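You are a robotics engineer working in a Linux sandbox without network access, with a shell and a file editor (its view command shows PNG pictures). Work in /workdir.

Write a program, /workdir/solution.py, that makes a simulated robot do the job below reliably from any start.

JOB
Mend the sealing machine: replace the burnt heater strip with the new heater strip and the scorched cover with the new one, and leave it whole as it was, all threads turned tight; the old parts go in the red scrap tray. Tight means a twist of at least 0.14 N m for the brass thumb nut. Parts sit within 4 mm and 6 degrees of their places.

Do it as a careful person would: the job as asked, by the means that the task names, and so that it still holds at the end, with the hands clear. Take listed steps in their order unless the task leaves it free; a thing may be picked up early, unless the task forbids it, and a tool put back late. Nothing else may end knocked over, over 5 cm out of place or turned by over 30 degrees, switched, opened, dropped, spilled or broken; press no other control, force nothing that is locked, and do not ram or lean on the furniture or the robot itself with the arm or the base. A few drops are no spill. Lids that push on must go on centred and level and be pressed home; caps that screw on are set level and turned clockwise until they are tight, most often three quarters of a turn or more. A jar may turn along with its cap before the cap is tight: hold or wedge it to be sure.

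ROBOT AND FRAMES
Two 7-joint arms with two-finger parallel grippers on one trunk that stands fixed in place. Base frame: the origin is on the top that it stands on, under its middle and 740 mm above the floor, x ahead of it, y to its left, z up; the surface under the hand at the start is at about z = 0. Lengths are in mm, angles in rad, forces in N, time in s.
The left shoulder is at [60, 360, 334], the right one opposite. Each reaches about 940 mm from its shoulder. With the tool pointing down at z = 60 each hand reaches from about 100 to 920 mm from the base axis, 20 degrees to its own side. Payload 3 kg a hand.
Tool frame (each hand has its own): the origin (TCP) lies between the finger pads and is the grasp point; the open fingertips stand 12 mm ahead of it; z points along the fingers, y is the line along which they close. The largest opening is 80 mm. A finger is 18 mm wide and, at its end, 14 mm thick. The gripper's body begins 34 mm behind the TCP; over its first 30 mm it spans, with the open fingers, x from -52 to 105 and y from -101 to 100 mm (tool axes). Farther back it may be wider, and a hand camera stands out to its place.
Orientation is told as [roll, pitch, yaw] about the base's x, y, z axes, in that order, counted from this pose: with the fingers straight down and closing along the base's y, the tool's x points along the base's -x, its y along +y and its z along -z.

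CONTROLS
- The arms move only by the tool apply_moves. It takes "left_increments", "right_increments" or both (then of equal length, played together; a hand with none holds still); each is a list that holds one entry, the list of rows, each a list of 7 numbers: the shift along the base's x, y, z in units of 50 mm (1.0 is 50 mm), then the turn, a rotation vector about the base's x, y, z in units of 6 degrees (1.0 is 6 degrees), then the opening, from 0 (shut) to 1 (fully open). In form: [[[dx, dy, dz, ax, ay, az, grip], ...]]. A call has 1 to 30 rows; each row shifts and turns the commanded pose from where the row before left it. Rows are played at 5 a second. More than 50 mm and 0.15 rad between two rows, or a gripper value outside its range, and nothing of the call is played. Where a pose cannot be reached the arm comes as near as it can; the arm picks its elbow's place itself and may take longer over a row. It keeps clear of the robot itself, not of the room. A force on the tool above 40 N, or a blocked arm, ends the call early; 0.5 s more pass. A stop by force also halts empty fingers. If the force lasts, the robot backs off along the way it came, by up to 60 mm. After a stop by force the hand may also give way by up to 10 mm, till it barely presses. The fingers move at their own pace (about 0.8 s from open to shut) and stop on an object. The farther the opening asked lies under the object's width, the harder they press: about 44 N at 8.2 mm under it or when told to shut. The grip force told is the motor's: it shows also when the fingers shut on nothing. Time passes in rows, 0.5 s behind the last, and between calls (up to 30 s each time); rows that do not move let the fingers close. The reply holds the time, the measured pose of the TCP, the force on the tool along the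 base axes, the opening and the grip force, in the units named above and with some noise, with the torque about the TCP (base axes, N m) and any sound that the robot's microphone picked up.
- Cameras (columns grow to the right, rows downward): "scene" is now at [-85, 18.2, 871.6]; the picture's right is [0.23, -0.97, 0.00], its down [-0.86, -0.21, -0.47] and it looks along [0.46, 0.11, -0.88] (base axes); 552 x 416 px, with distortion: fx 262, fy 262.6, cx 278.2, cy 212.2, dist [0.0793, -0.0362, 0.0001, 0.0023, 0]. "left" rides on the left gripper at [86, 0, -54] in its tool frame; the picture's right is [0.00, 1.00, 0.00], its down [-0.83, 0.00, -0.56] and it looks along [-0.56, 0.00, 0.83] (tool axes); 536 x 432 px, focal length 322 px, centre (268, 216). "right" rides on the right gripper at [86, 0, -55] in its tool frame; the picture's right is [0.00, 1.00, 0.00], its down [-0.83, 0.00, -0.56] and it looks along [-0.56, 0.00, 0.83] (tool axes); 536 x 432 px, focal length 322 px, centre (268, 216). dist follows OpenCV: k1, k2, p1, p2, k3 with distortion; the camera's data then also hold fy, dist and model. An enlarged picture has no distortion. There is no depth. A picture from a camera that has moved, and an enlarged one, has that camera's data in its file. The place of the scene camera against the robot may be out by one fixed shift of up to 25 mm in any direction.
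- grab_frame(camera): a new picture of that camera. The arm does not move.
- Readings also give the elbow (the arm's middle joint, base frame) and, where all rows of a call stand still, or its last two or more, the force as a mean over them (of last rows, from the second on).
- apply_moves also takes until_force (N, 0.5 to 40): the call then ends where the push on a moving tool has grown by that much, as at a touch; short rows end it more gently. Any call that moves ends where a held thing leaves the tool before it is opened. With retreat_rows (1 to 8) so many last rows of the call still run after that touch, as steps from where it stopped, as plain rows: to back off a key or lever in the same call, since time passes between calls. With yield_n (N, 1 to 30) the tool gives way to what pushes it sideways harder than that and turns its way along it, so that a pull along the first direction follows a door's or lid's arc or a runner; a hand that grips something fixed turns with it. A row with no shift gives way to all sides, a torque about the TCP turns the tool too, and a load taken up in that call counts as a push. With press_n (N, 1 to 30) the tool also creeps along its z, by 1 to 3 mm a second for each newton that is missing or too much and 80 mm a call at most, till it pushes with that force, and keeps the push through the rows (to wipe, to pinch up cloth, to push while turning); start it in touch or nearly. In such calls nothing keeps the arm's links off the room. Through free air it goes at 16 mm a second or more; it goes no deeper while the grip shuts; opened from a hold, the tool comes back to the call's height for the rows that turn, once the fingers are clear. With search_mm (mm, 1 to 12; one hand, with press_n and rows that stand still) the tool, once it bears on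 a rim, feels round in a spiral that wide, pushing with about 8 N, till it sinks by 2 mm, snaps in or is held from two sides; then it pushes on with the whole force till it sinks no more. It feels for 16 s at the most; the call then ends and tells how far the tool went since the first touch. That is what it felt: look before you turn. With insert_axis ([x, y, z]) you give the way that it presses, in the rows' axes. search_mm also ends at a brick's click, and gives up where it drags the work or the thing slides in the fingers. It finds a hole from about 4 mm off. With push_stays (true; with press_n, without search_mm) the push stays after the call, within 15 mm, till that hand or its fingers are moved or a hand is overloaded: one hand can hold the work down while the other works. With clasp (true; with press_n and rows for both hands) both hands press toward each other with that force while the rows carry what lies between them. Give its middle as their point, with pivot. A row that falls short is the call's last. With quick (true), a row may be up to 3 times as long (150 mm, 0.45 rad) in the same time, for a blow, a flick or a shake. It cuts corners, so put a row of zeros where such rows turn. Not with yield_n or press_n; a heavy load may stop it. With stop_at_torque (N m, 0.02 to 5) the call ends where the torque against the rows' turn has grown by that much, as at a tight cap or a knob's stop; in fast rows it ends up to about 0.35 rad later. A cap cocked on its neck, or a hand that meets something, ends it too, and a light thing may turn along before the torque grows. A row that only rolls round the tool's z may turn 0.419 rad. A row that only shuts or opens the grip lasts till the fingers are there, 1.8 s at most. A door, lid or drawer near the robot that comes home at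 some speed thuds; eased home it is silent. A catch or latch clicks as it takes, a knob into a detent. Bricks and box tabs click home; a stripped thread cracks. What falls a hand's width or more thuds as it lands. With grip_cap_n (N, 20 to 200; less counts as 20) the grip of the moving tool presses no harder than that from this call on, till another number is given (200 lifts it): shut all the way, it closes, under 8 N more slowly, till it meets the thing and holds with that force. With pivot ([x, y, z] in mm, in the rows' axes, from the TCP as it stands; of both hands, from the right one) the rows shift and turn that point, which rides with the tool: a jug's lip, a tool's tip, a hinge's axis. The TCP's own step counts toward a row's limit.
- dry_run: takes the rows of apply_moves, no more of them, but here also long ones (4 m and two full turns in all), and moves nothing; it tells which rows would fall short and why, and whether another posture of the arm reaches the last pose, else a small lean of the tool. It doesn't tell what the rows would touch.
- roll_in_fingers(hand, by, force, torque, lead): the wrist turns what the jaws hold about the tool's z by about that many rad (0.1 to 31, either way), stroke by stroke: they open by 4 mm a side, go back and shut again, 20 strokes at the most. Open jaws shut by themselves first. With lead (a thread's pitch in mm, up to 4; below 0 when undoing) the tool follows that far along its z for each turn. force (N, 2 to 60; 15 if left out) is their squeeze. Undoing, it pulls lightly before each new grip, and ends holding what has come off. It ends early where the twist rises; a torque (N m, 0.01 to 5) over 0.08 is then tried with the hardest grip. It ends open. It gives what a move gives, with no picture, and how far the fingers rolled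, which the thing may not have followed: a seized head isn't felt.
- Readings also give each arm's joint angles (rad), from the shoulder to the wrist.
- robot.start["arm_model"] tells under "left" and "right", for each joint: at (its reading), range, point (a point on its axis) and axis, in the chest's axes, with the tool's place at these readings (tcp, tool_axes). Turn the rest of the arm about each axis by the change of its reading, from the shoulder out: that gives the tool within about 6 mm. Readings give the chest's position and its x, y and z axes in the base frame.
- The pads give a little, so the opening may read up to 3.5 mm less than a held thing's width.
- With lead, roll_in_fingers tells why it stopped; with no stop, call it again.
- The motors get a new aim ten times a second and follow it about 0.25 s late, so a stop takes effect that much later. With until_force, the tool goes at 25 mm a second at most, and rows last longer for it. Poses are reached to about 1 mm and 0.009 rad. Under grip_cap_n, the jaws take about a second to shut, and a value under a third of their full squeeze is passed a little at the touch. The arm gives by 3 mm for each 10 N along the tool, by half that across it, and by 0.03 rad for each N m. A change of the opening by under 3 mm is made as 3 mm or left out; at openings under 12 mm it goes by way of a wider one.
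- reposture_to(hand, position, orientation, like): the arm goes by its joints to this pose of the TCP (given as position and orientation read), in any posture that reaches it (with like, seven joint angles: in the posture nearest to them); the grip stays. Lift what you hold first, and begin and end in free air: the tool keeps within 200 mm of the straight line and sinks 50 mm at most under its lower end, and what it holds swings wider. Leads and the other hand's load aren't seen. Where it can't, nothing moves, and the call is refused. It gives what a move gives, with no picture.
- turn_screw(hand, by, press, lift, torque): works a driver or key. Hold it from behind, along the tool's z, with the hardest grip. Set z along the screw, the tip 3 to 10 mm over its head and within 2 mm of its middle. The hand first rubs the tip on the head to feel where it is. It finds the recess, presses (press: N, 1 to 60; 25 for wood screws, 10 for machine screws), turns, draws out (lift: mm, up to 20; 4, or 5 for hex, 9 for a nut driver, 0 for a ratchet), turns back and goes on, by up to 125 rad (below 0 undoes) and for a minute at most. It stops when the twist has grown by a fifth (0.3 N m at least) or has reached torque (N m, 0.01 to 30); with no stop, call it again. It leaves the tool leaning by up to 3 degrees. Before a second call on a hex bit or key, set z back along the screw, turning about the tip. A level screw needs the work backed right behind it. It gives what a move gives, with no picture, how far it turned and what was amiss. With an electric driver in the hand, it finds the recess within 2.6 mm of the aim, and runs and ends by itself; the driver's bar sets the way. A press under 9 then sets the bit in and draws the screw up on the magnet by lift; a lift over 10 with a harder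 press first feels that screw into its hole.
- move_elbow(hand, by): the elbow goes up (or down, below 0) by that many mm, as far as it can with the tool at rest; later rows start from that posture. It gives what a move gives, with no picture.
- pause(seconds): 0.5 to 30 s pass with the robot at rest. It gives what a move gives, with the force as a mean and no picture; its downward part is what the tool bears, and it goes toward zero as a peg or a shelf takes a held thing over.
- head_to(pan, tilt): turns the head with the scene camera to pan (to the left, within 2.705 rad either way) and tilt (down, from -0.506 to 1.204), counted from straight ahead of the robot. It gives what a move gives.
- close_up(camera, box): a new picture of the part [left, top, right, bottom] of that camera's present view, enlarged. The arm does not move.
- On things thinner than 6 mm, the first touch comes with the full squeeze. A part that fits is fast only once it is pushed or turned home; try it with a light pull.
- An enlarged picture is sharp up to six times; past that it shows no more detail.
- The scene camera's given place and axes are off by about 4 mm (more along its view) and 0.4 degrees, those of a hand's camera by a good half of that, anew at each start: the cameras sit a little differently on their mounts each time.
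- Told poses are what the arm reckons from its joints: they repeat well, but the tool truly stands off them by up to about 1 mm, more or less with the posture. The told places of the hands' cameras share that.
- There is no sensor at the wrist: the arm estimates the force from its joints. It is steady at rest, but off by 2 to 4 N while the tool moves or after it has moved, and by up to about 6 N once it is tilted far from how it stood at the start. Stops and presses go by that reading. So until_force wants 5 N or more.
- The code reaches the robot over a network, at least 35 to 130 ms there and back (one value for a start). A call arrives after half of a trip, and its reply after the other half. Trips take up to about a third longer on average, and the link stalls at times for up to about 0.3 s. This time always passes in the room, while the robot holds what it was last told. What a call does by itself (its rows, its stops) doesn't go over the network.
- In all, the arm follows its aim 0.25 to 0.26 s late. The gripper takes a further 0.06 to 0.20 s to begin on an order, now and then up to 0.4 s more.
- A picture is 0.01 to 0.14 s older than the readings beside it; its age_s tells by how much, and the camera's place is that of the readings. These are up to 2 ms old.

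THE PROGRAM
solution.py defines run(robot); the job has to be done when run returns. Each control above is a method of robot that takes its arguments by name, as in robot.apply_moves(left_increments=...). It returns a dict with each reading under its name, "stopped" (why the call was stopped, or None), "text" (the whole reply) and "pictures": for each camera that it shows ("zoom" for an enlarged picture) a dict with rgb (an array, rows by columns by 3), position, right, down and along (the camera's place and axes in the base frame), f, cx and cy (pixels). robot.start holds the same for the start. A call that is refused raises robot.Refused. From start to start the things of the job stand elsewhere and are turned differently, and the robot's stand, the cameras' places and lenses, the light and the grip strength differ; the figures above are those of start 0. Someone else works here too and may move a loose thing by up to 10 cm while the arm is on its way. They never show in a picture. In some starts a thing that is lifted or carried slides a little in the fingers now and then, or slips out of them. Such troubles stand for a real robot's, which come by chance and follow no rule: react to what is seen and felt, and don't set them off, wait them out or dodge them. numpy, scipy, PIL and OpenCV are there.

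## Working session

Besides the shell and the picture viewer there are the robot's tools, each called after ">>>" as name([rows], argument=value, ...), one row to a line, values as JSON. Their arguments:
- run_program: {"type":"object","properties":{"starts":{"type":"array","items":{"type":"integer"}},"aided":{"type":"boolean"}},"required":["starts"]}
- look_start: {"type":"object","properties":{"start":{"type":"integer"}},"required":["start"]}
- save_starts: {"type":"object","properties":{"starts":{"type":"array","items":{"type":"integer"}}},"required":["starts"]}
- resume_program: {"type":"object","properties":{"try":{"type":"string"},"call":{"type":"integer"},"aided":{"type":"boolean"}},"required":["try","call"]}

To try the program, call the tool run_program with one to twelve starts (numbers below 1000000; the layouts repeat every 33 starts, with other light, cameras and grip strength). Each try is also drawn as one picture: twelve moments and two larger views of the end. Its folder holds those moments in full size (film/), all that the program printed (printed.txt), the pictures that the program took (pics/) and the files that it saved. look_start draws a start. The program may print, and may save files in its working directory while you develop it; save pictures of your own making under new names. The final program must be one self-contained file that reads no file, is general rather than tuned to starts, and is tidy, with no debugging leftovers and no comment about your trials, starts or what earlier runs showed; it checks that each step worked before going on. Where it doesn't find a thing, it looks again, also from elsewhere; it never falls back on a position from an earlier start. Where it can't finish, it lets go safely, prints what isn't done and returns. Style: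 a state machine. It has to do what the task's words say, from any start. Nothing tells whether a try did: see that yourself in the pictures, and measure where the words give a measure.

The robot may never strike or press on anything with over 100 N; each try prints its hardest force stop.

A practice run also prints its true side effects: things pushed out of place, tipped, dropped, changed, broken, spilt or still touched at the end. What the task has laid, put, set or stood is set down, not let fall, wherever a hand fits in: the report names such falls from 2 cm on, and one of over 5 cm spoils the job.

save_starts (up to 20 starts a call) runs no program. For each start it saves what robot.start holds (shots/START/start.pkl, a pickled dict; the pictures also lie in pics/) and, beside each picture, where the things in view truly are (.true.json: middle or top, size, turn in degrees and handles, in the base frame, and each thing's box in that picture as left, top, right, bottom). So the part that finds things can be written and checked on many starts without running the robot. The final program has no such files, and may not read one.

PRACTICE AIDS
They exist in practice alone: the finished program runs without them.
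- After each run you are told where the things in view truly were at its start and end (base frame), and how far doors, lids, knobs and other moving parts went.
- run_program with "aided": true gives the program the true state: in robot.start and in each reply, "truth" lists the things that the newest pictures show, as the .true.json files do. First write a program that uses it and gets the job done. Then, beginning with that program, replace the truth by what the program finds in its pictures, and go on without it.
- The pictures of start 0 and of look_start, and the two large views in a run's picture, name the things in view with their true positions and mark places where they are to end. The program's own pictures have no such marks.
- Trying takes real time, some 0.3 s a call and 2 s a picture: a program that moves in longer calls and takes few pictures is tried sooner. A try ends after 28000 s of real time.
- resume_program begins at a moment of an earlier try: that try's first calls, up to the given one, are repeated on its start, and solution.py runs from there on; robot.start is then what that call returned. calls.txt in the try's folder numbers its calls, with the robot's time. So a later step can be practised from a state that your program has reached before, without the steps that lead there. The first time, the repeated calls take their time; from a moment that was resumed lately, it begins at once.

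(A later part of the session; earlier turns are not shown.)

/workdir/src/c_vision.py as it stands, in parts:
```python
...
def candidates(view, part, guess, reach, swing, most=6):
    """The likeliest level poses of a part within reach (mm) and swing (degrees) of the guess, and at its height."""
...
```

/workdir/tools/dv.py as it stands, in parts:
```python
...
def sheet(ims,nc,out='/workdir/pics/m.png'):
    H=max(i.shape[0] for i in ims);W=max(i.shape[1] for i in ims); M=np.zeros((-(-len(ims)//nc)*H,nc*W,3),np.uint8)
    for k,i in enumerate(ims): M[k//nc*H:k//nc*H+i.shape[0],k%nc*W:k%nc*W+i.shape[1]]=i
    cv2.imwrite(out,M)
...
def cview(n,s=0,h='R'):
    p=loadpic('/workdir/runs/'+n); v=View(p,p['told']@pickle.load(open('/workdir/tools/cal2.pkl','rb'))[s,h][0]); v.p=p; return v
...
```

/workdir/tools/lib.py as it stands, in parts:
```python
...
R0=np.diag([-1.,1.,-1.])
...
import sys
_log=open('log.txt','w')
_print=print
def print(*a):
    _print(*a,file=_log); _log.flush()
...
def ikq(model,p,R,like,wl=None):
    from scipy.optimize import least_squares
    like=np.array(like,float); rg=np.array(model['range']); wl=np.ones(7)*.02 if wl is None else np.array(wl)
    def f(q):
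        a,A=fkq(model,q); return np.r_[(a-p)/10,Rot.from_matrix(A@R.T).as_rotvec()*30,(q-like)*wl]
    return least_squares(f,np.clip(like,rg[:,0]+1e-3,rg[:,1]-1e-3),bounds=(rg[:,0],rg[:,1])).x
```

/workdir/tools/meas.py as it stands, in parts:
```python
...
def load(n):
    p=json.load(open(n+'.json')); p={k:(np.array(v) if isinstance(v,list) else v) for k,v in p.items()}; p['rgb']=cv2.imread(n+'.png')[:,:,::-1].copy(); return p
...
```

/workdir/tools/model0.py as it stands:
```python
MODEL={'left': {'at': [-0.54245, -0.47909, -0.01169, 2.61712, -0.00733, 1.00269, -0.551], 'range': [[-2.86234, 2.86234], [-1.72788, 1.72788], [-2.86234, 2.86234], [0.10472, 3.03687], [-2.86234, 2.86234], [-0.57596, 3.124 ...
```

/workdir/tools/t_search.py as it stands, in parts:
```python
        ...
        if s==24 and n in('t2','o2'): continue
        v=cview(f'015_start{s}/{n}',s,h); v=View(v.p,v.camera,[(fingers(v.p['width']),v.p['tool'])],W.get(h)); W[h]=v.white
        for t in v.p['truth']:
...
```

```bash
cd /workdir/tools; sed -i "s/v=cview(f'015_start{s}\/{n}',s,h); v=View(v.p,v.camera,\[(fingers(v.p\['width'\]),v.p\['tool'\])\],W.get(h)); W\[h\]=v.white/v=cview(f'015_start{s}\/{n}',s,h); p=v.p; v=View(p,v.camera,[(fingers(p['width']),p['tool'])],W.get(h)); v.p=p; W[h]=v.white/" t_search.py; python3 t_search.py; ls ../runs/015_start0 | head -100 | tr '\n' ' '
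```

```text
0 Rs0 bar sealer 0.25s 0.14s [ 1.1  1.9 -0.2] 0.4 s0.62 n280 c0.60 | [ 1.  19.5 -0.1] 0.4 s0.43 n281 c0.48 | [  2.  -69.    0.4] -0.4 s0.37 n264 c0.45 | [-44.4   1.6   0. ] 0.3 s0.41 n288 c0.52
0 Rs0 red scrap tray 0.13s 0.06s [ 0.6  1.7 -1. ] -0.0 s1.00 n77 c1.00 | [ 0.6 20.4 -0.9] -0.2 s0.85 n75 c1.00 | [27.   1.7 -0.8] -0.1 s0.70 n75 c1.00 | [27.1 20.3 -0.7] -0.2 s0.76 n73 c0.99
0 Lsp0 new heater strip 0.56s 0.05s [-1.2  1.1  0. ] 0.2 s0.86 n198 c1.00 | [-5.8  5.7 -0.1] 0.2 s0.68 n198 c1.00 | [9.5 1.2 0.4] 0.2 s0.73 n198 c1.00 | [ 7.8 10.5 -0.2] 0.1 s0.59 n164 c1.00
0 Lsp0 new cover 0.16s 0.06s [-0.8  1.2 -0.4] 0.1 s0.97 n131 c1.00 | [ 59.3 -74.8   0.1] 0.0 s0.33 n131 c0.00 | [ 53.3 -74.8   0.1] 0.0 s0.44 n131 c0.00 | [  7.  -74.9   0.1] 0.1 s0.44 n131 c0.00
0 f3 clip frame 0.26s 0.05s [ 1.7 -0.8 -1.1] 0.6 s0.94 n210 c1.00 | [-10.3  -0.9  -0.7] 0.7 s0.60 n210 c1.00 | [11.5 -0.6 -0.6] 0.7 s0.67 n214 c1.00 | [  1.7 -11.6  -0.5] 0.6 s0.50 n211 c1.00
0 t2 clip frame 0.25s 0.04s [ 1.1 -2.1 -0.3] 0.8 s0.76 n144 c1.00 | [  0.1 -12.3   0.2] 1.3 s0.56 n136 c1.00 | [11.1 -1.8 -0.4] 1.0 s0.72 n154 c1.00 | [-10.5  -2.2  -0.4] 0.8 s0.44 n134 c1.00
0 t2 burnt heater strip 0.34s 0.05s [-31.7  44.5  -0.5] 0.4 s0.54 n224 c1.00 | [ 1.3 -0.6 -0.4] 0.4 s0.99 n171 c1.00 | [-8.4 -0.6  0.1] 0.4 s0.73 n173 c1.00 | [ -36.4 -103.2   -0.2] -0.3 s0.55 n217 c1.00
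0 t2 scorched cover 0.16s 0.07s [ 1.4 -0.2 -1. ] 0.0 s0.97 n188 c1.00 | [-45.3  70.7   0.2] 0.4 s0.21 n173 c0.00 | [ 1.  71.   0.2] 0.3 s0.00 n183 c0.00 | [-37.6  70.7   0.3] 0.4 s0.03 n176 c0.00
0 o2 brass thumb nut 0.03s 0.06s [-0.7  0.9  0.1] 19.9 s0.79 n44 c1.00 | [-18.5 -40.5  -0. ] 19.9 s0.79 n44 c0.99 | [129.   21.9   0. ] 19.9 s0.67 n44 c0.00 | [-68.2 -22.   -0.1] 19.9 s0.42 n43 c0.11
0 o2 brass thumb nut 0.03s 0.06s [43.  18.2  0.1] 6.0 s0.79 n44 c1.00 | [1.  1.6 0. ] 6.0 s0.75 n44 c1.00 | [149.4 -58.8   0. ] 6.0 s0.53 n43 c0.00 | [  74.4 -132.7    0. ] 6.0 s0.20 n44 c0.00
24 Rs0 bar sealer 0.21s 0.13s [-1.4 -1.2 -0.3] -0.2 s0.51 n281 c0.56 | [ -1.2 -18.9  -0.2] -0.9 s0.48 n288 c0.56 | [ -1.5 -55.   -0.2] -0.2 s0.29 n289 c0.56 | [-50.3  -4.2   0.3] 0.7 s0.35 n292 c0.52
24 Rs0 red scrap tray 0.12s 0.05s [ 1.6 -2.3  0.9] -0.6 s0.94 n70 c1.00 | [ 1.6 18.4  0. ] -0.3 s0.79 n74 c1.00 | [  4.7 -99.    0.1] 12.7 s0.12 n33 c0.56 | [ 13.6 -97.    0.1] 12.6 s0.25 n32 c0.61
24 Lsp0 new heater strip 0.45s 0.05s [ 0.6  0.6 -0.2] 0.1 s0.95 n198 c1.00 | [ 6.8 16.3  0. ] 0.8 s0.45 n198 c1.00 | [  5.1 112.2   0. ] 0.1 s0.45 n198 c1.00 | [  6.8 -30.8  -0.1] 0.3 s0.32 n195 c1.00
24 Lsp0 new cover 0.15s 0.06s [ 0.   0.7 -0.1] 0.2 s1.00 n91 c1.00 | [-57.  -76.9  -0.2] 0.2 s0.44 n132 c0.00 | [ 57.5 -76.6  -0.2] 0.1 s0.26 n141 c0.00 | [ 65.3 -76.5  -0.2] 0.1 s0.21 n140 c0.00
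24 f3 clip frame 0.24s 0.05s [ 0.3 -0.4 -0.7] 0.2 s0.97 n216 c1.00 | [-11.7  -0.4  -0.2] 0.2 s0.70 n216 c1.00 | [12.2 -0.3 -0.6] 0.2 s0.70 n218 c1.00 | [  0.3 -11.2  -0.4] 0.2 s0.52 n216 c1.00
L_fing20_150.json L_fing20_150.png L_fing20_150.true L_fing80_0.json L_fing80_0.png L_fing80_0.true L_fing80_276.json L_fing80_276.png L_fing80_276.true L_fing80_60.json L_fing80_60.png L_fing80_60.true Lc0.json Lc0.png Lc0.true Lc0_z0.json Lc0_z0.png Lc0_z0.true Lc0_z1.json Lc0_z1.png Lc0_z1.true Lc1.json Lc1.png Lc1.true Lc1_z1.json Lc1_z1.png Lc1_z1.true Lc2.json Lc2.png Lc2.true Lc2_z0.json Lc2_z0.png Lc2_z0.true Lc3.json Lc3.png Lc3.true Lc4.json Lc4.png Lc4.true Lc5.json Lc5.png Lc5.true Lc6.json Lc6.png Lc6.true Lc7.json Lc7.png Lc7.true Lp0.json Lp0.png Lp0.true Lp1.json Lp1.png Lp1.true Lp2.json Lp2.png Lp2.true Lp2z.json Lp2z.png Lp2z.true Lp3.json Lp3.png Lp3.true Lp4.json Lp4.png Lp4.true Lp5.json Lp5.png Lp5.true Lp5z.json Lp5z.png Lp5z.true Lsp0.json Lsp0.png Lsp0.true Lsp1.json Lsp1.png Lsp1.true R_fing20_150.json R_fing20_150.png R_fing20_150.true R_fing80_0.json R_fing80_0.png R_fing80_0.true R_fing80_276.json R_fing80_276.png R_fing80_276.true R_fing80_60.json R_fing80_60.png R_fing80_60.true Rc0.json Rc0.png Rc0.true Rc0_z0.json Rc0_z0.png Rc0_z0.true Rc1.json Rc1.png Rc1.true Rc1_z0.json 
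```

View /workdir/pics/m.png

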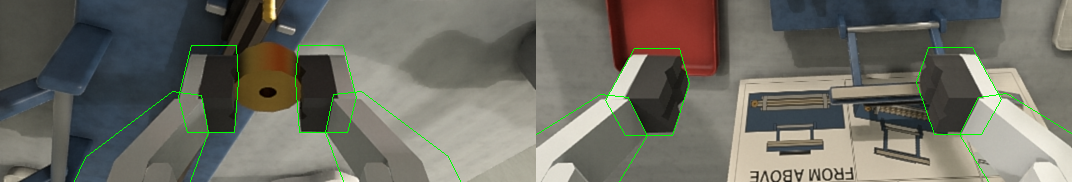

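View /workdir/start0/pics/000_scene.png

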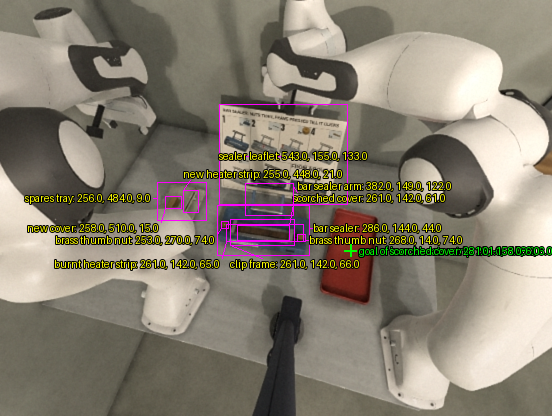

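```bash
cd /workdir/tools; cat > t_show.py <<'E'
from dv import *
ims=[]
for n,h in(('Rs0','R'),('Lsp0','L'),('t2','R'),('o2','R')):
    v=cview(f'015_start0/{n}',0,h); ims.append(v.rgb[:,:,::-1].astype(np.uint8))
sheet(ims,2,'/workdir/pics/m2.png')
E
python3 t_show.py; cat e10.py; cat e12.py
```

```text
def run(robot):
    h=H(robot); a='right'
    T=thing(robot.start,'brass thumb nut'); N=sorted([np.array(t['centre']) for t in T],key=lambda p:p[1])
    for n in N: n[2]=0
    C=(N[0]+N[1])/2; u=(N[1]-N[0])/np.linalg.norm(N[1]-N[0]); yaw=np.degrees(np.arctan2(u[1],u[0])); v=np.array([u[1],-u[0],0])
    tray=thing(robot.start,'red scrap tray')[0]; TC=np.array(tray['top']); TC[2]=0; ty=tray['yaw']+90; tv=Rz(ty)@[0,1,0]
    Z=lambda z:np.array([0,0,z]); R=Rz(yaw)@R0
    h.go('left',[450,470,400])
    p=h.pos(a); h.go(a,[p[0],p[1],max(p[2],330)]); h.go(a,[400,-200,350]); h.snap('scene','s0')
    h.go(a,C+Z(260),R0); h.snap(a,'o0')
    h.go(a,C+Z(220),R,g=0.8); h.snap(a,'o1')
    G=C-12*u
    o=fine(h,a,G+Z(65.3),R); grip(h,a,0,2); h.snap(a,'f0')
    h.go(a,G+o+Z(72),R,step=1); h.go(a,G+o+Z(110),R,step=15); h.snap(a,'f1')
    F=np.array([C[0]-100,C[1]-120,0])
    h.go(a,F+Z(110),R); setdown(h,a,11.3,R); grip(h,a,0.8,2); tr(h,'clip frame')
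    h.go(a,F+Z(100),R); h.snap(a,'f2'); h.go(a,F+Z(150)+80*u,R); h.snap(a,'f3')
    h.go(a,C+Z(140),R,g=0.5); o=fine(h,a,C+Z(68),R); grip(h,a,0,2); h.snap(a,'c0')
    h.go(a,C+o+Z(80),R,step=2); h.go(a,C+o+Z(110),R)
    R2=Rz(ty)@R0
    h.go(a,TC+30*tv+Z(110),R2); setdown(h,a,22,R2); grip(h,a,0.5,2); h.go(a,TC+30*tv+Z(130),R2); tr(h,'scorched cover')
    for k,n in enumerate(N):
        t=min(thing(robot.grab_frame(camera='scene'),'brass thumb nut'),key=lambda t:np.linalg.norm(np.array(t['centre'])[:2]-n[:2])); n=np.array(t['centre']); n[2]=0
        h.go(a,n+Z(130),R,g=0.4); h.snap(a,'n%d'%k); o=fine(h,a,n+Z(82),R)
        print('J7',j7(h,a)); play(h,a,roll_rows(h,a,1.65-j7(h,a),0.4)); print('J',h.last[a+'_joint angles'])
        for s in range(9):
            rows=still(h,a,0.19)+roll_rows(h,a,-4.71,0.19)+still(h,a,0.19)
            rep=play(h,a,rows); print('J',h.last[a+'_joint angles'])
            if s==8: break
            rep=play(h,a,still(h,a,0.38)+roll_rows(h,a,4.71,0.38)+h.rows(a,h.cmd[a][0]+Z(0.6),None,n=1))
            if s in(3,7): tr(h,'brass thumb nut')
        p=h.cmd[a][0]; h.go(a,p+Z(14),None,step=1,until_force=6)
        p=h.cmd[a][0]; h.go(a,p+Z(20),None); play(h,a,roll_rows(h,a,2.4,0.19)); h.go(a,h.cmd[a][0],R); 
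        pic=h.snap(a,'nh%d'%k); zoomat(h,a,pic,h.pos(a)-Z(6),25,'nhz%d'%k); tr(h,'brass thumb nut'); tr(h,'bar sealer')
        Q=np.array([C[0]+70*k,C[1]-190,0])*0+np.array([130+60*k,-190,0]) if 0 else F+[0,150+50*k,0]
        h.go(a,Q+Z(120),R); setdown(h,a,14,R); grip(h,a,0.5,2); h.go(a,Q+Z(80),R); h.snap(a,'nt%d'%k); h.go(a,Q+Z(130),R)
    t=thing(robot.grab_frame(camera='scene'),'burnt heater strip')[0]; C=np.array(t['centre']); C[2]=0
    h.go(a,C+Z(130),R,g=0.4); o=fine(h,a,C+Z(73),R); grip(h,a,0,2); h.snap(a,'t0')
    h.go(a,C+o+Z(93),R,step=1.5,until_force=8); h.go(a,C+o+Z(120),R); h.snap(a,'t1')
    h.go(a,TC-25*tv+Z(120),R2); setdown(h,a,18,R2); grip(h,a,0.4,2); h.go(a,TC-25*tv+Z(200),R2); h.snap(a,'t2'); tr(h,'burnt heater strip')
    h.go(a,C+Z(260),R0,g=1); h.snap(a,'o2')
    E=C-100*u+Z(62)
    for n,Rv,d in [('front',Ry(-15)@R0,170),('top',Ry(34)@R0,200),('side',Rz(90)@Ry(-20)@R0,190)]:
        h.go(a,aim(E,Rv,d)+Z(50),Rv); h.go(a,aim(E,Rv,d),Rv)
        p=h.snap(a,n); zoomat(h,a,p,E-10*u,50,n+'_z'); h.go(a,aim(E,Rv,d)+Z(80),Rv)
    h.go(a,[400,-200,350],R0); h.snap('scene','s1')
def run(robot):
    h=H(robot); a='right'
    T=thing(robot.start,'brass thumb nut'); N=sorted([np.array(t['centre']) for t in T],key=lambda p:p[1])
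    for n in N: n[2]=0
    C=(N[0]+N[1])/2; u=(N[1]-N[0])/np.linalg.norm(N[1]-N[0]); yaw=np.degrees(np.arctan2(u[1],u[0])); v=np.array([u[1],-u[0],0])
    tray=thing(robot.start,'red scrap tray')[0]; TC=np.array(tray['top']); TC[2]=0; ty=tray['yaw']+90; tv=Rz(ty)@[0,1,0]
    S=thing(robot.start,'new heater strip')[0]; K=thing(robot.start,'new cover')[0]
    Z=lambda z:np.array([0,0,z]); R=Rz(yaw)@R0
    def fingers(a,tag):
        for g,box in((1,[60,225,260,386]),(1,[276,225,476,386]),(0.25,[150,242,386,432]),(1,None)):
            if h.grip[a]!=g: grip(h,a,g,2)
            h.snap(a,'%s_fing%d_%d'%(tag,g*80,box[0] if box else 0),box)
    def view(a,name,T,Rv,d,zs=()):
        h.go(a,aim(T,Rv,d),Rv); h.upd(robot.pause(seconds=.5)); p=h.snap(a,name)
        for k,P in enumerate(zs):
            uv=proj(p,P)[0]
            if 20<uv[0]<516 and 20<uv[1]<412: zoomat(h,a,p,P,45,name+'_z%d'%k)
    # left: spares and sealer views
    p=h.pos(a); h.go(a,[p[0],p[1],max(p[2],340)]); h.go(a,[400,-250,350])
    l='left'; p=h.pos(l); h.go(l,[p[0],p[1],max(p[2],340)])
    view(l,'Lsp0',[310,460,20],Ry(30)@R0,380); fingers(l,'L')
    view(l,'Lsp1',S['centre'],Rz(S['yaw'])@Ry(30)@R0,260)
    h.go(l,[340,330,300],Rz(-45)@Ry(30)@R0)
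    for k,(y,le,d,al) in enumerate([(-90,30,280,0),(-90,30,170,70),(-90,30,170,-90),(-50,25,260,-20),(-130,25,260,-20),(-10,25,280,-40),(-90,10,260,-80),(-90,45,240,0)]):
        view(l,'Lc%d'%k,C+al*u+Z(70),Rz(yaw-90+y)@Ry(le)@R0,d,[N[0]+Z(75),N[1]+Z(75)] if k<3 else [])
    h.go(l,[340,330,330],Rz(-45)@Ry(30)@R0); h.go(l,[450,470,400],R0)
    # right: calibration views
    view(a,'Rs0',[270,40,30],Ry(20)@R0,420); fingers(a,'R')
    for k,(y,le,d,al) in enumerate([(0,20,280,-20),(0,0,230,-60),(45,10,240,-60),(90,10,240,-60),(90,30,170,-100),(135,10,240,-60),(180,15,240,-80),(225,15,240,-80)]):
        view(a,'Rc%d'%k,C+al*u+Z(70),Rz(yaw-90+y)@Ry(le)@R0,d,[N[0]+Z(75)])
    h.go(a,C+Z(200),Rz(150)@R0); h.go(a,C+Z(160),R,g=0.8)
    G=C-15*u
    o=fine(h,a,G+Z(66),R); grip(h,a,0,2); h.snap(a,'f0')
    h.go(a,G+o+Z(72),R,step=1); h.go(a,G+o+Z(110),R,step=15); h.snap(a,'f1')
    F=np.array([450,-370,0])
    h.go(a,[C[0],-120,110],R); h.go(a,F+Z(80),R0); h.snap(a,'f1b'); setdown(h,a,12,R0); grip(h,a,0.8,2)
    h.go(a,F+Z(100),R0); h.snap(a,'f2'); h.go(a,F+Z(200),Ry(25)@R0); h.snap(a,'f3')
    h.go(a,[C[0],-100,160],R); h.go(a,C+Z(140),R,g=0.5); o=fine(h,a,C+Z(68),R); grip(h,a,0,2); h.snap(a,'c0')
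    h.go(a,C+o+Z(80),R,step=2); h.go(a,C+o+Z(110),R)
    R2=Rz(ty)@R0
    h.go(a,[C[0],-60,110],R); h.go(a,TC+30*tv+Z(110),R2); h.snap(a,'c1'); setdown(h,a,22,R2); grip(h,a,0.5,2); h.go(a,TC+30*tv+Z(130),R2)
    h.go(a,[C[0],-60,130],R)
    for k,n in enumerate(N):
        b=np.degrees(np.arctan2(360-n[1],60-n[0])) if k else 115
        Rn=Rz(b)@R0
        h.go(a,C+Z(130),Rn,g=0.4); h.go(a,n+Z(120),Rn); h.snap(a,'n%d'%k); fine(h,a,n+Z(82),Rn)
        lo,hi=free_range(h,a,b); lo=min(lo,95); hi=min(hi,95); st=np.radians((lo+hi-10)//30*30); print('range',lo,hi,st)
        play(h,a,roll_rows(h,a,st/2+np.radians(lo-hi)/2,0.4))
        m=int(np.ceil(43/st))
        for s in range(m):
            rows=still(h,a,0.19)+roll_rows(h,a,-st,0.19)+still(h,a,0.19)
            if s<m-1: rows+=still(h,a,0.36)+roll_rows(h,a,st,0.36)+h.rows(a,h.cmd[a][0]+Z(st*.8/6.28),None,n=1)
            rep=play(h,a,rows)
        p=h.cmd[a][0]; h.go(a,p+Z(14),None,step=1,until_force=6)
        p=h.cmd[a][0]; h.go(a,p+Z(15),None); h.go(a,h.cmd[a][0],Rn); 
        pic=h.snap(a,'nh%d'%k); zoomat(h,a,pic,h.pos(a)-Z(16),40,'nhz%d'%k)
        Q=C+52*v+(-125+45*k)*u; Rq=Rz(yaw-90)@R0
        h.go(a,C-110*u+Z(115),Rn); h.go(a,C-110*u+Z(115),Rq); h.go(a,Q+Z(110),Rq); setdown(h,a,66,Rq); grip(h,a,0.4,2); h.go(a,Q+Z(115),Rq); h.snap(a,'nt%d'%k); h.go(a,C-110*u+Z(130),Rq)
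    h.go(a,C-60*u+Z(130),R,g=0.4); h.go(a,C+Z(130),R); h.snap(a,'t00'); o=fine(h,a,C+Z(74),R); grip(h,a,0,2); h.snap(a,'t0')
    h.go(a,C+o+Z(94),R,step=1.5,until_force=8); h.go(a,C+o+Z(115),R); h.snap(a,'t1')
    h.go(a,[C[0],-80,115],R); h.go(a,TC-25*tv+Z(115),R2); setdown(h,a,18.5,R2); grip(h,a,0.4,2); h.go(a,TC-25*tv+Z(200),R2); h.snap(a,'t2')
    h.go(a,C+Z(260),R0,g=1); h.snap(a,'o2')
    E=C-100*u+Z(62)
    for n,Rv,d in [('front',Ry(-15)@R0,170),('top',Ry(34)@R0,200),('side',Rz(90)@Ry(-20)@R0,190)]:
        h.go(a,aim(E,Rv,d)+Z(50),Rv); h.go(a,aim(E,Rv,d),Rv)
        p=h.snap(a,n); zoomat(h,a,p,E-10*u,50,n+'_z'); h.go(a,aim(E,Rv,d)+Z(80),Rv)
    h.go(a,[400,-250,350],R0)
    # left: pick the strip
    sc=np.array(S['centre']); sc[2]=0; Rs=Rz(S['yaw'])@Ry(30)@R0; G=sc-30*Rz(S['yaw'])@[1,0,0]
    h.go(l,G+[60,0,200],Rs,g=0.4); h.go(l,G+Z(90),Rs); h.snap(l,'Lp0'); fine(h,l,G+Z(28),Rs); grip(h,l,0,2); h.snap(l,'Lp1')
    h.go(l,G+Z(60),Rs,step=10); h.go(l,G+[50,0,130],Rs); p=h.snap(l,'Lp2'); h.snap(l,'Lp2z',[200,0,336,110])
    Rt=Rz(yaw-180)@Ry(30)@R0
    h.go(l,[C[0]+40,330,170],Rz(-50)@Ry(30)@R0); h.go(l,C+30*u+Z(170),Rt); h.snap(l,'Lp3')
    fine(h,l,C+30*u+Z(110),Rt); h.snap(l,'Lp4'); fine(h,l,C+30*u+Z(95),Rt); h.snap(l,'Lp5'); h.snap(l,'Lp5z',[200,0,336,110])
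```

View /workdir/pics/m2.png

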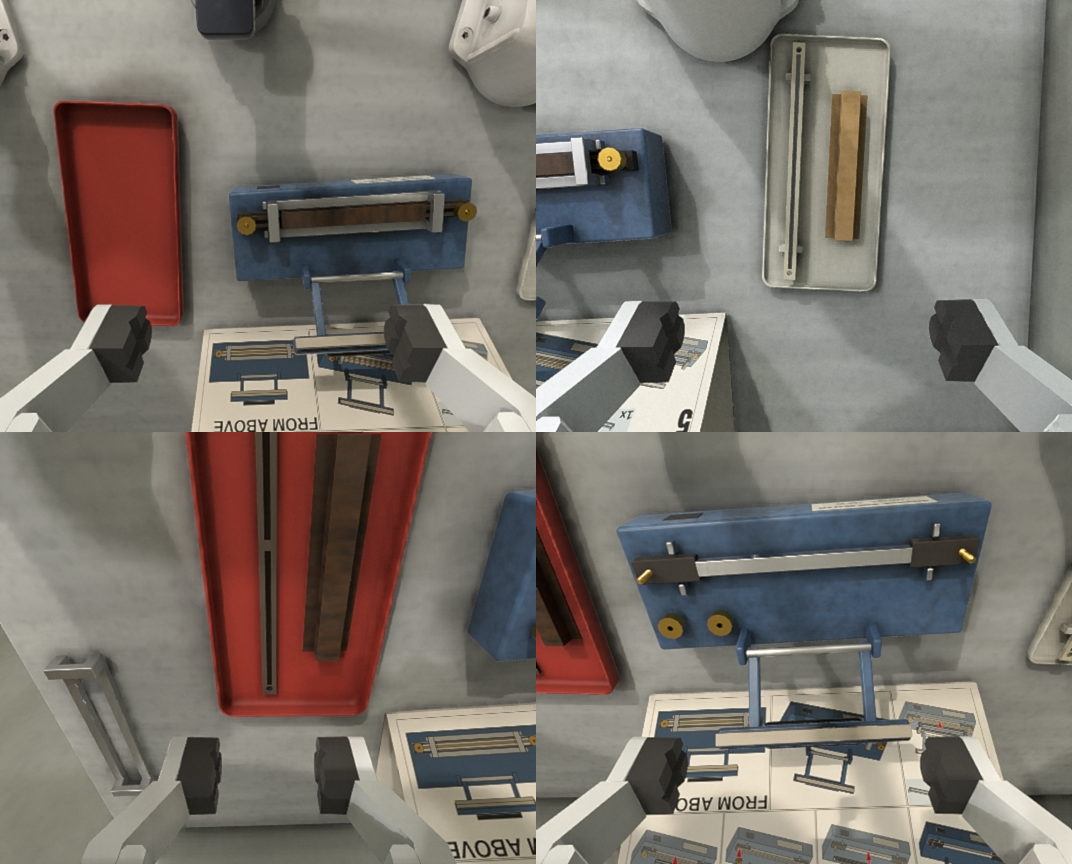

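```bash
cd /workdir/tools; cat e14.py e16.py; cat model0.py | head -c 1500; python3 - <<'E'
import pickle
s=pickle.load(open('/workdir/shots/0/start.pkl','rb'))
print(s.keys()); print(s['text'][:1500])
E
sed -n 1,12p ../runs/020_start0/calls.txt; tail -5 ../runs/020_start0/calls.txt; ls ../runs/020_start0
```

```text
MODEL={'left': {'at': [-0.54245, -0.47909, -0.01169, 2.61712, -0.00733, 1.00269, -0.551], 'range': [[-2.86234, 2.86234], [-1.72788, 1.72788], [-2.86234, 2.86234], [0.10472, 3.03687], [-2.86234, 2.86234], [-0.57596, 3.12414], [-3.64774, 2.07694]], 'point': [[60.0, 360.0, 0.0], [60.0, 360.0, 0.0], [-64.7, 284.8, 280.5], [-2.5, 323.4, 318.5], [311.2, 516.1, 181.7], [311.2, 516.1, 181.7], [386.3, 562.1, 74.8]], 'axis': [[0.0, 0.0, -1.0], [-0.5162, 0.8565, 0.0], [0.3947, 0.2379, -0.8875], [-0.525, 0.8511, -0.0054], [-0.7193, -0.4403, 0.5373], [-0.5217, 0.8532, 0.0008], [-0.0003, -0.0011, 1.0]], 'slides': [False, False, False, False, False, False, False], 'tcp': [386.3, 562.2, -25.2], 'tool_axes': [[-1.0, 0.0022, -0.0002], [0.0022, 1.0, 0.0011], [0.0003, 0.0011, -1.0]]}, 'right': {'at': [0.68295, 0.55484, 0.05358, 1.36572, -0.02985, 1.22208, 0.73897], 'range': [[-2.86234, 2.86234], [-1.72788, 1.72788], [-2.86234, 2.86234], [0.10472, 3.03687], [-2.86234, 2.86234], [-0.57596, 3.12414], [-3.64774, 2.07694]], 'point': [[60.0, -360.0, 0.0], [60.0, -360.0, 0.0], [189.1, -254.9, 268.6], [240.7, -207.3, 225.2], [530.0, 52.8, 171.4], [530.0, 52.8, 171.4], [595.0, 112.1, 64.4]], 'axis': [[0.0, 0.0, 1.0], [-0.6311, 0.7757, 0.0], [0.4087, 0.3325, 0.85], [-0.6655, 0.7459, 0.0282], [0.6947, 0.6328, -0.342], [-0.6733, 0.7393, 0.0001], [-0.0004, -0.0002, -1.0]], 'slides': [False, False, False, False, False, False, False], 'tcp': [594.9, 112.0, -35.6], 'tool_axes': [[-1.0, 0.0002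, 0.0004], [0.0002, 1.0, -0.0001], [-0.0004, -0.0002, -1.0]]}}
def run(robot):
    h=H(robot); a='right'; l='left'; Z=lambda z:np.array([0,0,z])
    N=[np.array([268,14.3,0]),np.array([253.2,269.9,0])]; C=(N[0]+N[1])/2; u=(N[1]-N[0])/np.linalg.norm(N[1]-N[0]); yaw=np.degrees(np.arctan2(u[1],u[0])); v=np.array([u[1],-u[0],0]); R=Rz(yaw)@R0
    p=h.cmd[l][0]; h.go(l,[p[0],p[1],89]); h.go(l,[p[0],p[1],70],step=0.7,until_force=6); tr(h,'new heater strip'); h.snap(l,'s0')
    grip(h,l,0.4,2); h.go(l,h.cmd[l][0]+Z(80)); h.snap(l,'s1'); tr(h,'new heater strip'); tr(h,'bar sealer')
    h.go(l,[340,330,330],Rz(-45)@Ry(30)@R0); h.go(l,[450,470,400],R0)
    print('left q',h.last['left_joint angles'],h.last['left_elbow'])
    h.go(a,[260,0,200],Rz(90)@R0,g=0.4); h.go(a,[240,100,130],Rz(150)@R0); print('right q',h.last['right_joint angles'],h.last['right_elbow'])
    import re
    for q1 in(0,0.4,0.7,1.0):
        q=ikq(MODEL[l],np.array([450,470,400.]),R0,[q1,-.7,-q1,2.3,-.5*q1,1.4,0],[1,.02,.02,.02,.02,.02,.02])
        try: h.upd(robot.reposture_to(hand=l,position=[450,470,400],orientation=[0,0,0],like=list(q))); h.sync(l)
        except robot.Refused as e: print('refused',e)
        print('q1',q1,np.round(q,2),h.last['left_joint angles'],h.last['left_elbow'])
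        for n in([201,284],[245,286],[200,219],[190,290],[260,290]):
            b=np.degrees(np.arctan2(360-n[1],60-n[0])); out=[]
            for sg in(-1,1):
                w=[([n[0],n[1],120],Rz(b)@R0),([n[0],n[1],82],Rz(b)@R0)]+[([n[0],n[1],82],Rz(b+sg*10*k)@R0) for k in range(1,13)]
                t=dry(h,a,w)['text']; m=re.search(r'row (\d+)',t); out.append(120 if 'every' in t else (int(m.group(1))-3)*10)
            print('   ',n,out)
    for k,Q in enumerate([np.array([320,20,0]),np.array([317,66,0])]):
        n=N[k]; Rq=Rz(yaw-90)@R0
        h.go(a,C-110*u+Z(130),Rq,g=0.4); h.go(a,Q+Z(110),Rq); h.snap(a,'q%d'%k); fine(h,a,Q+Z(67),Rq); grip(h,a,0.19,2); h.go(a,Q+Z(110),Rq); h.snap(a,'qh%d'%k)
        b=np.degrees(np.arctan2(360-n[1],60-n[0])) if k else 115; Rn=Rz(b)@R0
        h.go(a,C-110*u+Z(115),Rq); h.go(a,C-110*u+Z(115),Rn); h.go(a,n+Z(115),Rn); fine(h,a,n+Z(100),Rn); pic=h.snap(a,'nh%d'%k); zoomat(h,a,pic,h.pos(a)-Z(12),40,'nhz%d'%k)
        h.go(a,h.cmd[a][0]-Z(20),step=0.7,until_force=6); tr(h,'brass thumb nut'); h.snap(a,'nd%d'%k)
        st=np.pi*.95
        play(h,a,still(h,a,0.4,2)+roll_rows(h,a,-st/2,0.4)); tr(h,'brass thumb nut')
        for s in range(18):
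            rows=still(h,a,0.19)+roll_rows(h,a,st,0.19)+still(h,a,0.19,3)
            p0,R_0=h.pos(a),h.rot(a)
            rep=play(h,a,rows,stop_at_torque=0.25); tr(h,'brass thumb nut')
            if rep['stopped']: break
            play(h,a,still(h,a,0.36)+roll_rows(h,a,-st,0.36)+h.rows(a,h.cmd[a][0]-Z(st*.8/6.28),None,n=1))
        rep=h.upd(robot.pause(seconds=1)); h.show(a,rep)
        h.go(a,h.cmd[a][0],None,g=0.36,n=2); h.go(a,h.cmd[a][0],Rn); h.upd(robot.pause(seconds=1)); h.show(a,h.last)
        for tq in([0.2,0.3] if k==0 else [0.3,0.5,0.8,1.2,2.0]):
            rep=h.upd(robot.roll_in_fingers(hand=a,by=2,force=30,torque=tq,lead=0.8)); h.sync(a); print('RIF',tq); h.show(a,rep); tr(h,'brass thumb nut'); tr(h,'bar sealer')
        h.go(a,h.cmd[a][0]+Z(50),None,g=0.4); h.go(a,C+Z(130),Rn); h.go(a,C-110*u+Z(130),R)
    h.go(a,[400,-250,350],R0)
    Rs=Rz(-3)@Ry(30)@R0; G=np.array([258,510,0])-0*Rz(-3)@[1,0,0]
    h.go(l,G+[60,0,200],Rs,g=0.5); h.go(l,G+Z(90),Rs); h.snap(l,'k0'); fine(h,l,G+Z(24),Rs); grip(h,l,0,2); h.snap(l,'k1')
    h.go(l,G+Z(60),Rs,step=10); h.go(l,G+[50,0,130],Rs); h.snap(l,'k2')
    Rt=Rz(yaw-180)@Ry(30)@R0
    h.go(l,[C[0]+40,330,170],Rz(-50)@Ry(30)@R0); h.go(l,C+Z(170),Rt); fine(h,l,C+Z(95),Rt); h.snap(l,'k3'); tr(h,'new cover')
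    h.go(l,h.cmd[l][0]-Z(30),step=0.7,until_force=6); tr(h,'new cover'); grip(h,l,0.5,2); h.go(l,h.cmd[l][0]+Z(80)); h.snap(l,'k4'); tr(h,'new cover')
    h.go(l,[340,330,330],Rz(-45)@Ry(30)@R0); h.go(l,[450,470,400],R0)
    F=np.array([466,-370,0]); h.go(a,F+Z(100),R0,g=0.8); fine(h,a,F+Z(13),R0); grip(h,a,0,2); h.go(a,F+Z(110),R0)
    h.go(a,[C[0],-120,110],R); h.go(a,C+Z(110),R); fine(h,a,C+Z(90),R); h.snap(a,'g0'); tr(h,'clip frame')
    h.go(a,h.cmd[a][0]-Z(28),step=0.7,until_force=6); tr(h,'clip frame'); h.snap(a,'g1')
    for i in range(8):
        h.go(a,h.cmd[a][0]-Z(1.5),n=3); rep=h.upd(robot.pause(seconds=.6)); h.show(a,rep); tr(h,'clip frame')
        if rep['right_contact_force'][2]>30: break
    grip(h,a,0.8,2); h.go(a,h.cmd[a][0]+Z(80)); h.snap(a,'g2'); tr(h,'clip frame'); tr(h,'bar sealer')
def run(robot):
    h=H(robot); a='right'; Z=lambda z:np.array([0,0,z])
    N=[np.array([267.8,14.2,0]),np.array([253.0,269.7,0])]; C=(N[0]+N[1])/2; u=(N[1]-N[0])/np.linalg.norm(N[1]-N[0]); yaw=np.degrees(np.arctan2(u[1],u[0])); v=np.array([u[1],-u[0],0]); R=Rz(yaw)@R0
    F=np.array([466,-370,0]); P0=h.pos(a)
    Rf=R0
    for i in range(4):
        h.go(a,F+Z(100),Rf,g=0.8); h.go(a,F+Z(45),Rf); tr(h,'clip frame')
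        t=thing(robot.grab_frame(camera='right'),'clip frame')[0]; G=np.array(t['centre']); G[2]=0; Rf=Rz((t['yaw']+90)%180-90)@R0
        if np.linalg.norm(G-F)>2: F=G; continue
        rep=h.go(a,F+Z(17),Rf,step=2,until_force=8); tr(h,'clip frame')
        if rep['stopped']: continue
        fine(h,a,F+Z(13),Rf); grip(h,a,0,2); break
    h.snap(a,'h0'); h.go(a,F+Z(110),Rf)
    h.go(a,[C[0],-120,110],R); h.go(a,C+Z(110),R); fine(h,a,C+Z(92),R); h.snap(a,'g0'); tr(h,'clip frame')
    h.go(a,h.cmd[a][0]-Z(28),step=0.7,until_force=6); tr(h,'clip frame'); h.snap(a,'g1')
    for i in range(8):
        h.go(a,h.cmd[a][0]-Z(1.5),n=3); rep=h.upd(robot.pause(seconds=.6)); h.show(a,rep); tr(h,'clip frame')
        if rep['right_contact_force'][2]>25: break
    h.snap(a,'g1b'); h.go(a,h.pos(a)); h.upd(robot.pause(seconds=.6)); h.go(a,h.pos(a)+Z(1.5)); h.show(a,h.upd(robot.pause(seconds=.6)))
    grip(h,a,0.8,2); h.go(a,h.cmd[a][0]+Z(80)); h.snap(a,'g2'); tr(h,'clip frame'); tr(h,'bar sealer'); tr(h,'new cover')
    Rv=Rz(yaw)@Ry(20)@R0
    h.go(a,aim(C-100*u+Z(62),Rv,170),Rv); p=h.snap(a,'g3'); zoomat(h,a,p,C-100*u+Z(62),45,'g3z')
    Rv=Rz(yaw+60)@Ry(-10)@R0
    h.go(a,aim(C-100*u+Z(62),Rv,170),Rv); p=h.snap(a,'g4'); zoomat(h,a,p,C-100*u+Z(62),45,'g4z')
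MODEL={'left': {'at': [-0.54245, -0.47909, -0.01169, 2.61712, -0.00733, 1.00269, -0.551], 'range': [[-2.86234, 2.86234], [-1.72788, 1.72788], [-2.86234, 2.86234], [0.10472, 3.03687], [-2.86234, 2.86234], [-0.57596, 3.12414], [-3.64774, 2.07694]], 'point': [[60.0, 360.0, 0.0], [60.0, 360.0, 0.0], [-64.7, 284.8, 280.5], [-2.5, 323.4, 318.5], [311.2, 516.1, 181.7], [311.2, 516.1, 181.7], [386.3, 562.1, 74.8]], 'axis': [[0.0, 0.0, -1.0], [-0.5162, 0.8565, 0.0], [0.3947, 0.2379, -0.8875], [-0.525, 0.8511, -0.0054], [-0.7193, -0.4403, 0.5373], [-0.5217, 0.8532, 0.0008], [-0.0003, -0.0011, 1.0]], 'slides': [False, False, False, False, False, False, False], 'tcp': [386.3, 562.2, -25.2], 'tool_axes': [[-1.0, 0.0022, -0.0002], [0.0022, 1.0, 0.0011], [0.0003, 0.0011, -1.0]]}, 'right': {'at': [0.68295, 0.55484, 0.05358, 1.36572, -0.02985, 1.22208, 0.73897], 'range': [[-2.86234, 2.86234], [-1.72788, 1.72788], [-2.86234, 2.86234], [0.10472, 3.03687], [-2.86234, 2.86234], [-0.57596, 3.12414], [-3.64774, 2.07694]], 'point': [[60.0, -360.0, 0.0], [60.0, -360.0, 0.0], [189.1, -254.9, 268.6], [240.7, -207.3, 225.2], [530.0, 52.8, 171.4], [530.0, 52.8, 171.4], [595.0, 112.1, 64.4]], 'axis': [[0.0, 0.0, 1.0], [-0.6311, 0.7757, 0.0], [0.4087, 0.3325, 0.85], [-0.6655, 0.7459, 0.0282], [0.6947, 0.6328, -0.342], [-0.6733, 0.7393, 0.0001], [-0.0004, -0.0002, -1.0]], 'slides': [False, False, False, False, False, False, False], 'tcp': [594.9, 112.0, -35.6], 'tool_axes': [[-1.0, 0.0002, 0.0004], [0.0002,dict_keys(['stopped', 'text', 'time_s', 'left_position', 'left_orientation', 'left_contact_force', 'left_torque', 'left_width', 'left_grasp_force', 'left_joint angles', 'left_elbow', 'right_position', 'right_orientation', 'right_contact_force', 'right_torque', 'right_width', 'right_grasp_force', 'right_joint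 angles', 'right_elbow', 'chest position', 'chest axes', 'head pan, tilt', 'pictures', 'arm_model'])
time_s: 0.0
left_position: [386.7, 562.1, 308.8]
left_orientation: [0.002, 0.0, -0.001]
left_contact_force: [0.0, 0.0, 0.0]
left_torque: [0.0, 0.0, 0.0]
left_width: 79.9
left_grasp_force: 0.0
left_joint angles: [-0.543, -0.478, -0.012, 2.616, -0.007, 1.004, -0.552]
left_elbow: [-1.9, 323.0, 652.0]
right_position: [594.9, 111.8, 298.4]
right_orientation: [0.0, 0.0, 0.0]
right_contact_force: [0.0, 0.0, 0.0]
right_torque: [0.0, 0.0, 0.0]
right_width: 79.9
right_grasp_force: 0.0
right_joint angles: [0.682, 0.555, 0.054, 1.367, -0.03, 1.222, 0.738]
right_elbow: [241.0, -207.1, 559.0]
chest position: [-0.0, 0.1, 334.1]
chest axes: [[1.0, -0.0004, 0.0], [0.0004, 1.0, 0.0], [0.0, 0.0, 1.0]]
head pan, tilt: [0.237, 1.075]
1 1.0 s apply_moves
2 3.7 s apply_moves
3 4.5 s apply_moves
4 5.9 s apply_moves
5 6.9 s pause
6 7.0 s grab_frame
7 7.9 s apply_moves
8 8.0 s close_up
9 8.1 s close_up
10 9.6 s apply_moves
11 9.7 s close_up
12 11.3 s apply_moves
592 892.2 s grab_frame
593 892.3 s close_up
594 894.7 s apply_moves
595 894.7 s grab_frame
596 894.8 s close_up
calls.txt
film
film.png
g0.json
g0.png
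g0.true
g1.json
g1.png
g1.true
g1b.json
g1b.png
g1b.true
g2.json
g2.png
g2.true
g3.json
g3.png
g3.true
g3z.json
g3z.png
g3z.true
g4.json
g4.png
g4.true
g4z.json
g4z.png
g4z.true
h0.json
h0.png
h0.true
log.txt
pics
printed.txt
solution.py
```

```bash
cd /workdir/tools
python3 - <<'E'
import json,numpy as np,sys
np.set_printoptions(suppress=True,precision=2,linewidth=200)
for t in json.load(open('/workdir/shots/0/pics/000_scene.true.json')) if 0 else []: print(t)
import glob
f=glob.glob('/workdir/shots/0/pics/*scene*true*')[0]
T=json.load(open(f)); T=T if isinstance(T,list) else T['things']
for t in T: print(t)
exec(open('lib.py').read().replace("_log=open('log.txt','w')","_log=sys.stdout")); exec(open('model0.py').read())
M=MODEL['left']
def pts(q):
    P=np.array(M['point'],float); out=[]
    for j in range(7):
        p=P[j]
        for i in range(j-1,-1,-1):
            R=Rot.from_rotvec(np.array(M['axis'][i])*(q[i]-M['at'][i])).as_matrix(); p=P[i]+R@(p-P[i])
        out.append(p+[0,0,334])
    return np.array(out)
for P in([450,470,400],[540,480,400],[500,450,420],[520,420,420]):
  for q1 in(-.25,.7,1.0,1.2):
    q=ikq(M,np.array(P,float),R0,[q1,-.5,-q1,2.3,-.5*q1,1.4,0],[1,.02,.02,.02,.02,.02,.02]); print(P,q,pts(q)[2:5].round().tolist())
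E
grep -h "pop\|snap" ../runs/0*/log.txt | cut -c1-260 | head; grep -B1 -h "pop" ../runs/015_start3/log.txt | cut -c1-260
```

```text
{'name': 'bar sealer', 'centre': [286.0, 144.0, 44.0], 'size': [300.0, 120.0, 88.0], 'yaw': -87.0, 'tilt': 0, 'foot_top_z': [0.0, 88.0], 'box': [217, 205, 309, 255]}
{'name': 'new heater strip', 'centre': [255.0, 448.0, 21.0], 'size': [272.0, 14.0, 5.0], 'yaw': -3.0, 'tilt': 0, 'foot_top_z': [18.0, 23.0], 'box': [183, 190, 198, 212]}
{'name': 'new cover', 'centre': [258.0, 510.0, 15.0], 'size': [172.0, 42.0, 18.0], 'yaw': -3.0, 'tilt': 0, 'foot_top_z': [6.0, 24.0], 'box': [165, 196, 181, 208]}
{'name': 'clip frame', 'centre': [261.0, 142.0, 66.0], 'size': [204.0, 46.0, 24.0], 'yaw': -87.0, 'tilt': 0, 'foot_top_z': [54.0, 78.0], 'box': [230, 219, 294, 245]}
{'name': 'brass thumb nut', 'centre': [253.0, 270.0, 74.0], 'size': [22.0, 22.0, 14.0], 'yaw': -87.0, 'tilt': 0, 'foot_top_z': [67.0, 81.0], 'box': [221, 221, 228, 228]}
{'name': 'brass thumb nut', 'centre': [268.0, 14.0, 74.0], 'size': [22.0, 22.0, 14.0], 'yaw': -87.0, 'tilt': 0, 'foot_top_z': [67.0, 81.0], 'box': [297, 234, 305, 241]}
{'name': 'burnt heater strip', 'centre': [261.0, 142.0, 65.0], 'size': [272.0, 14.0, 5.0], 'yaw': -87.0, 'tilt': 0, 'foot_top_z': [62.0, 67.0], 'box': [226, 224, 303, 241]}
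{'name': 'scorched cover', 'centre': [261.0, 142.0, 61.0], 'size': [172.0, 42.0, 18.0], 'yaw': -87.0, 'tilt': 0, 'foot_top_z': [52.0, 70.0], 'box': [237, 225, 289, 240]}
{'name': 'red scrap tray', 'top': [281.0, -158.0, 6.0], 'size': [140.0, 300.0], 'yaw': -92.0}
{'name': 'sealer leaflet', 'centre': [543.0, 155.0, 133.0], 'size': [420.0, 193.0, 265.0], 'yaw': -87.0, 'tilt': 0, 'foot_top_z': [0.0, 265.0], 'box': [219, 104, 347, 204]}
{'name': 'bar sealer arm', 'centre': [382.0, 149.0, 122.0], 'moves': 'turns', 'axis': [-0.06, 1.0, 0.0], 'pivot': [334.0, 146.0, 82.0], 'now': 135.0, 'shut_open': [0.0, 135.0], 'box': [245, 183, 293, 215]}
{'name': 'spares tray', 'centre': [256.0, 484.0, 9.0], 'size': [140.0, 300.0, 18.0], 'yaw': -93.0, 'tilt': 0, 'foot_top_z': [0.0, 18.0], 'box': [157, 182, 206, 220]}
[450, 470, 400] [-0.25 -0.48 -0.02  2.38 -0.01  1.24 -0.27] [[-81.0, 324.0, 614.0], [-11.0, 344.0, 652.0], [365.0, 447.0, 607.0]]
[450, 470, 400] [ 0.7  -0.72 -0.78  2.35 -0.49  1.38  0.17] [[-100.0, 494.0, 571.0], [-29.0, 510.0, 610.0], [363.0, 485.0, 607.0]]
[450, 470, 400] [ 1.   -0.97 -0.93  2.32 -0.72  1.55  0.37] [[-81.0, 580.0, 512.0], [-10.0, 592.0, 553.0], [368.0, 502.0, 607.0]]
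[450, 470, 400] [ 1.2  -1.21 -0.96  2.29 -0.89  1.74  0.52] [[-47.0, 635.0, 447.0], [22.0, 644.0, 491.0], [374.0, 514.0, 607.0]]
[540, 480, 400] [-0.25 -0.2   0.    2.12  0.    1.22 -0.25] [[-1.0, 344.0, 644.0], [77.0, 364.0, 660.0], [455.0, 459.0, 607.0]]
[540, 480, 400] [ 0.7  -0.32 -0.85  2.11 -0.25  1.25 -0.05] [[-16.0, 424.0, 634.0], [64.0, 438.0, 651.0], [452.0, 476.0, 607.0]]
[540, 480, 400] [ 1.   -0.48 -1.07  2.1  -0.43  1.31  0.1 ] [[-19.0, 483.0, 614.0], [61.0, 493.0, 632.0], [452.0, 489.0, 607.0]]
[540, 480, 400] [ 1.2  -0.7  -1.16  2.08 -0.64  1.43  0.26] [[-14.0, 550.0, 576.0], [66.0, 554.0, 597.0], [455.0, 502.0, 607.0]]
[500, 450, 420] [-0.25 -0.35  0.04  2.21  0.02  1.28 -0.21] [[-45.0, 333.0, 631.0], [31.0, 349.0, 659.0], [414.0, 431.0, 627.0]]
[500, 450, 420] [ 0.7  -0.5  -0.75  2.2  -0.35  1.34  0.09] [[-57.0, 458.0, 611.0], [20.0, 467.0, 640.0], [412.0, 458.0, 627.0]]
[500, 450, 420] [ 1.   -0.69 -0.94  2.18 -0.55  1.44  0.27] [[-49.0, 529.0, 578.0], [28.0, 534.0, 609.0], [415.0, 473.0, 627.0]]
[500, 450, 420] [ 1.2  -0.89 -1.01  2.16 -0.72  1.57  0.41] [[-29.0, 590.0, 532.0], [46.0, 590.0, 566.0], [419.0, 485.0, 627.0]]
[520, 420, 420] [-0.25 -0.3   0.11  2.17  0.03  1.27 -0.16] [[-32.0, 337.0, 636.0], [46.0, 347.0, 660.0], [433.0, 406.0, 627.0]]
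[520, 420, 420] [ 0.7  -0.42 -0.71  2.16 -0.28  1.31  0.1 ] [[-38.0, 442.0, 623.0], [41.0, 447.0, 648.0], [433.0, 429.0, 627.0]]
[520, 420, 420] [ 1.   -0.56 -0.93  2.15 -0.45  1.38  0.25] [[-31.0, 502.0, 601.0], [47.0, 503.0, 628.0], [435.0, 442.0, 627.0]]
[520, 420, 420] [ 1.2  -0.74 -1.03  2.13 -0.62  1.47  0.38] [[-17.0, 558.0, 568.0], [60.0, 554.0, 597.0], [438.0, 453.0, 627.0]]
 right t 13.4 p [260.7, 141.6, 67.9] o [-0.007, -0.004, 1.625] F [-3.0, 6.6, -1.8] T [-0.17, 0.03, -0.01] w 45.4 gf 43.6 stop None {'heard': 'pop', 'stops so far': '1, the hardest at 40 N'}
heard: pop
 right t 12.7 p [261.3, 141.8, 74.9] o [-0.002, 0.004, 1.63] F [-1.3, -1.8, -1.2] T [0.14, -0.14, -0.05] w 45.4 gf 44.3 stop None {'heard': 'pop'}
 right t 17.6 p [260.8, 130.0, 65.2] o [0.0, 0.004, 1.627] F [-1.0, 0.9, -0.4] T [0.03, -0.1, 0.19] w 45.4 gf 43.9 stop None {'left_mean force': [0.57, -0.49, 0.21], 'right_mean force': [-0.94, 0.9, -0.38], 'heard': 'pop'}
 right t 17.2 p [199.8, 78.7, 72.1] o [0.0, 0.0, 1.567] F [-0.2, -0.1, -2.2] T [-0.02, -0.05, -0.04] w 45.6 gf 35.8 stop None {'heard': 'pop'}
 right t 16.4 p [212.0, 136.9, 64.6] o [-0.004, 0.003, 1.628] F [-0.3, -1.7, -0.6] T [0.11, 0.1, -0.08] w 45.5 gf 37.2 stop None {'left_mean force': [0.59, -1.3, 0.66], 'right_mean force': [-0.19, -1.67, -0.56], 'heard': 'pop'}
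 right t 89.6 p [261.4, 126.2, 72.7] o [0.003, 0.002, 1.634] F [0.2, 1.1, -3.4] T [0.04, -0.01, 0.1] w 45.4 gf 44.1 stop None {'heard': 'pop'}
 right t 89.6 p [248.5, 125.3, 71.6] o [0.0, -0.002, 1.557] F [-0.9, -0.9, -4.3] T [-0.1, -0.16, -0.29] w 45.5 gf 36.0 stop None {'heard': 'pop'}
 right t 83.7 p [199.9, 76.3, 70.9] o [0.002, 0.002, 1.569] F [-0.1, 0.7, -2.3] T [-0.11, -0.06, 0.17] w 45.6 gf 35.8 stop None {'heard': 'pop'}
 right t 93.2 p [212.2, 133.8, 65.9] o [0.007, 0.0, 1.63] F [-2.2, -2.5, 1.5] T [0.07, -0.06, -0.11] w 45.5 gf 36.9 stop None {'left_mean force': [-1.08, -1.83, 0.19], 'right_mean force': [-2.24, -2.53, 1.46], 'heard': 'pop'}
 right t 91.2 p [211.9, 133.9, 66.0] o [0.007, 0.0, 1.63] F [-2.5, -2.8, 1.7] T [0.11, -0.04, 0.01] w 64.0 gf 0.1 stop None {}
 right t 93.2 p [212.2, 133.8, 65.9] o [0.007, 0.0, 1.63] F [-2.2, -2.5, 1.5] T [0.07, -0.06, -0.11] w 45.5 gf 36.9 stop None {'left_mean force': [-1.08, -1.83, 0.19], 'right_mean force': [-2.24, -2.53, 1.46], 'heard': 'pop'}
```

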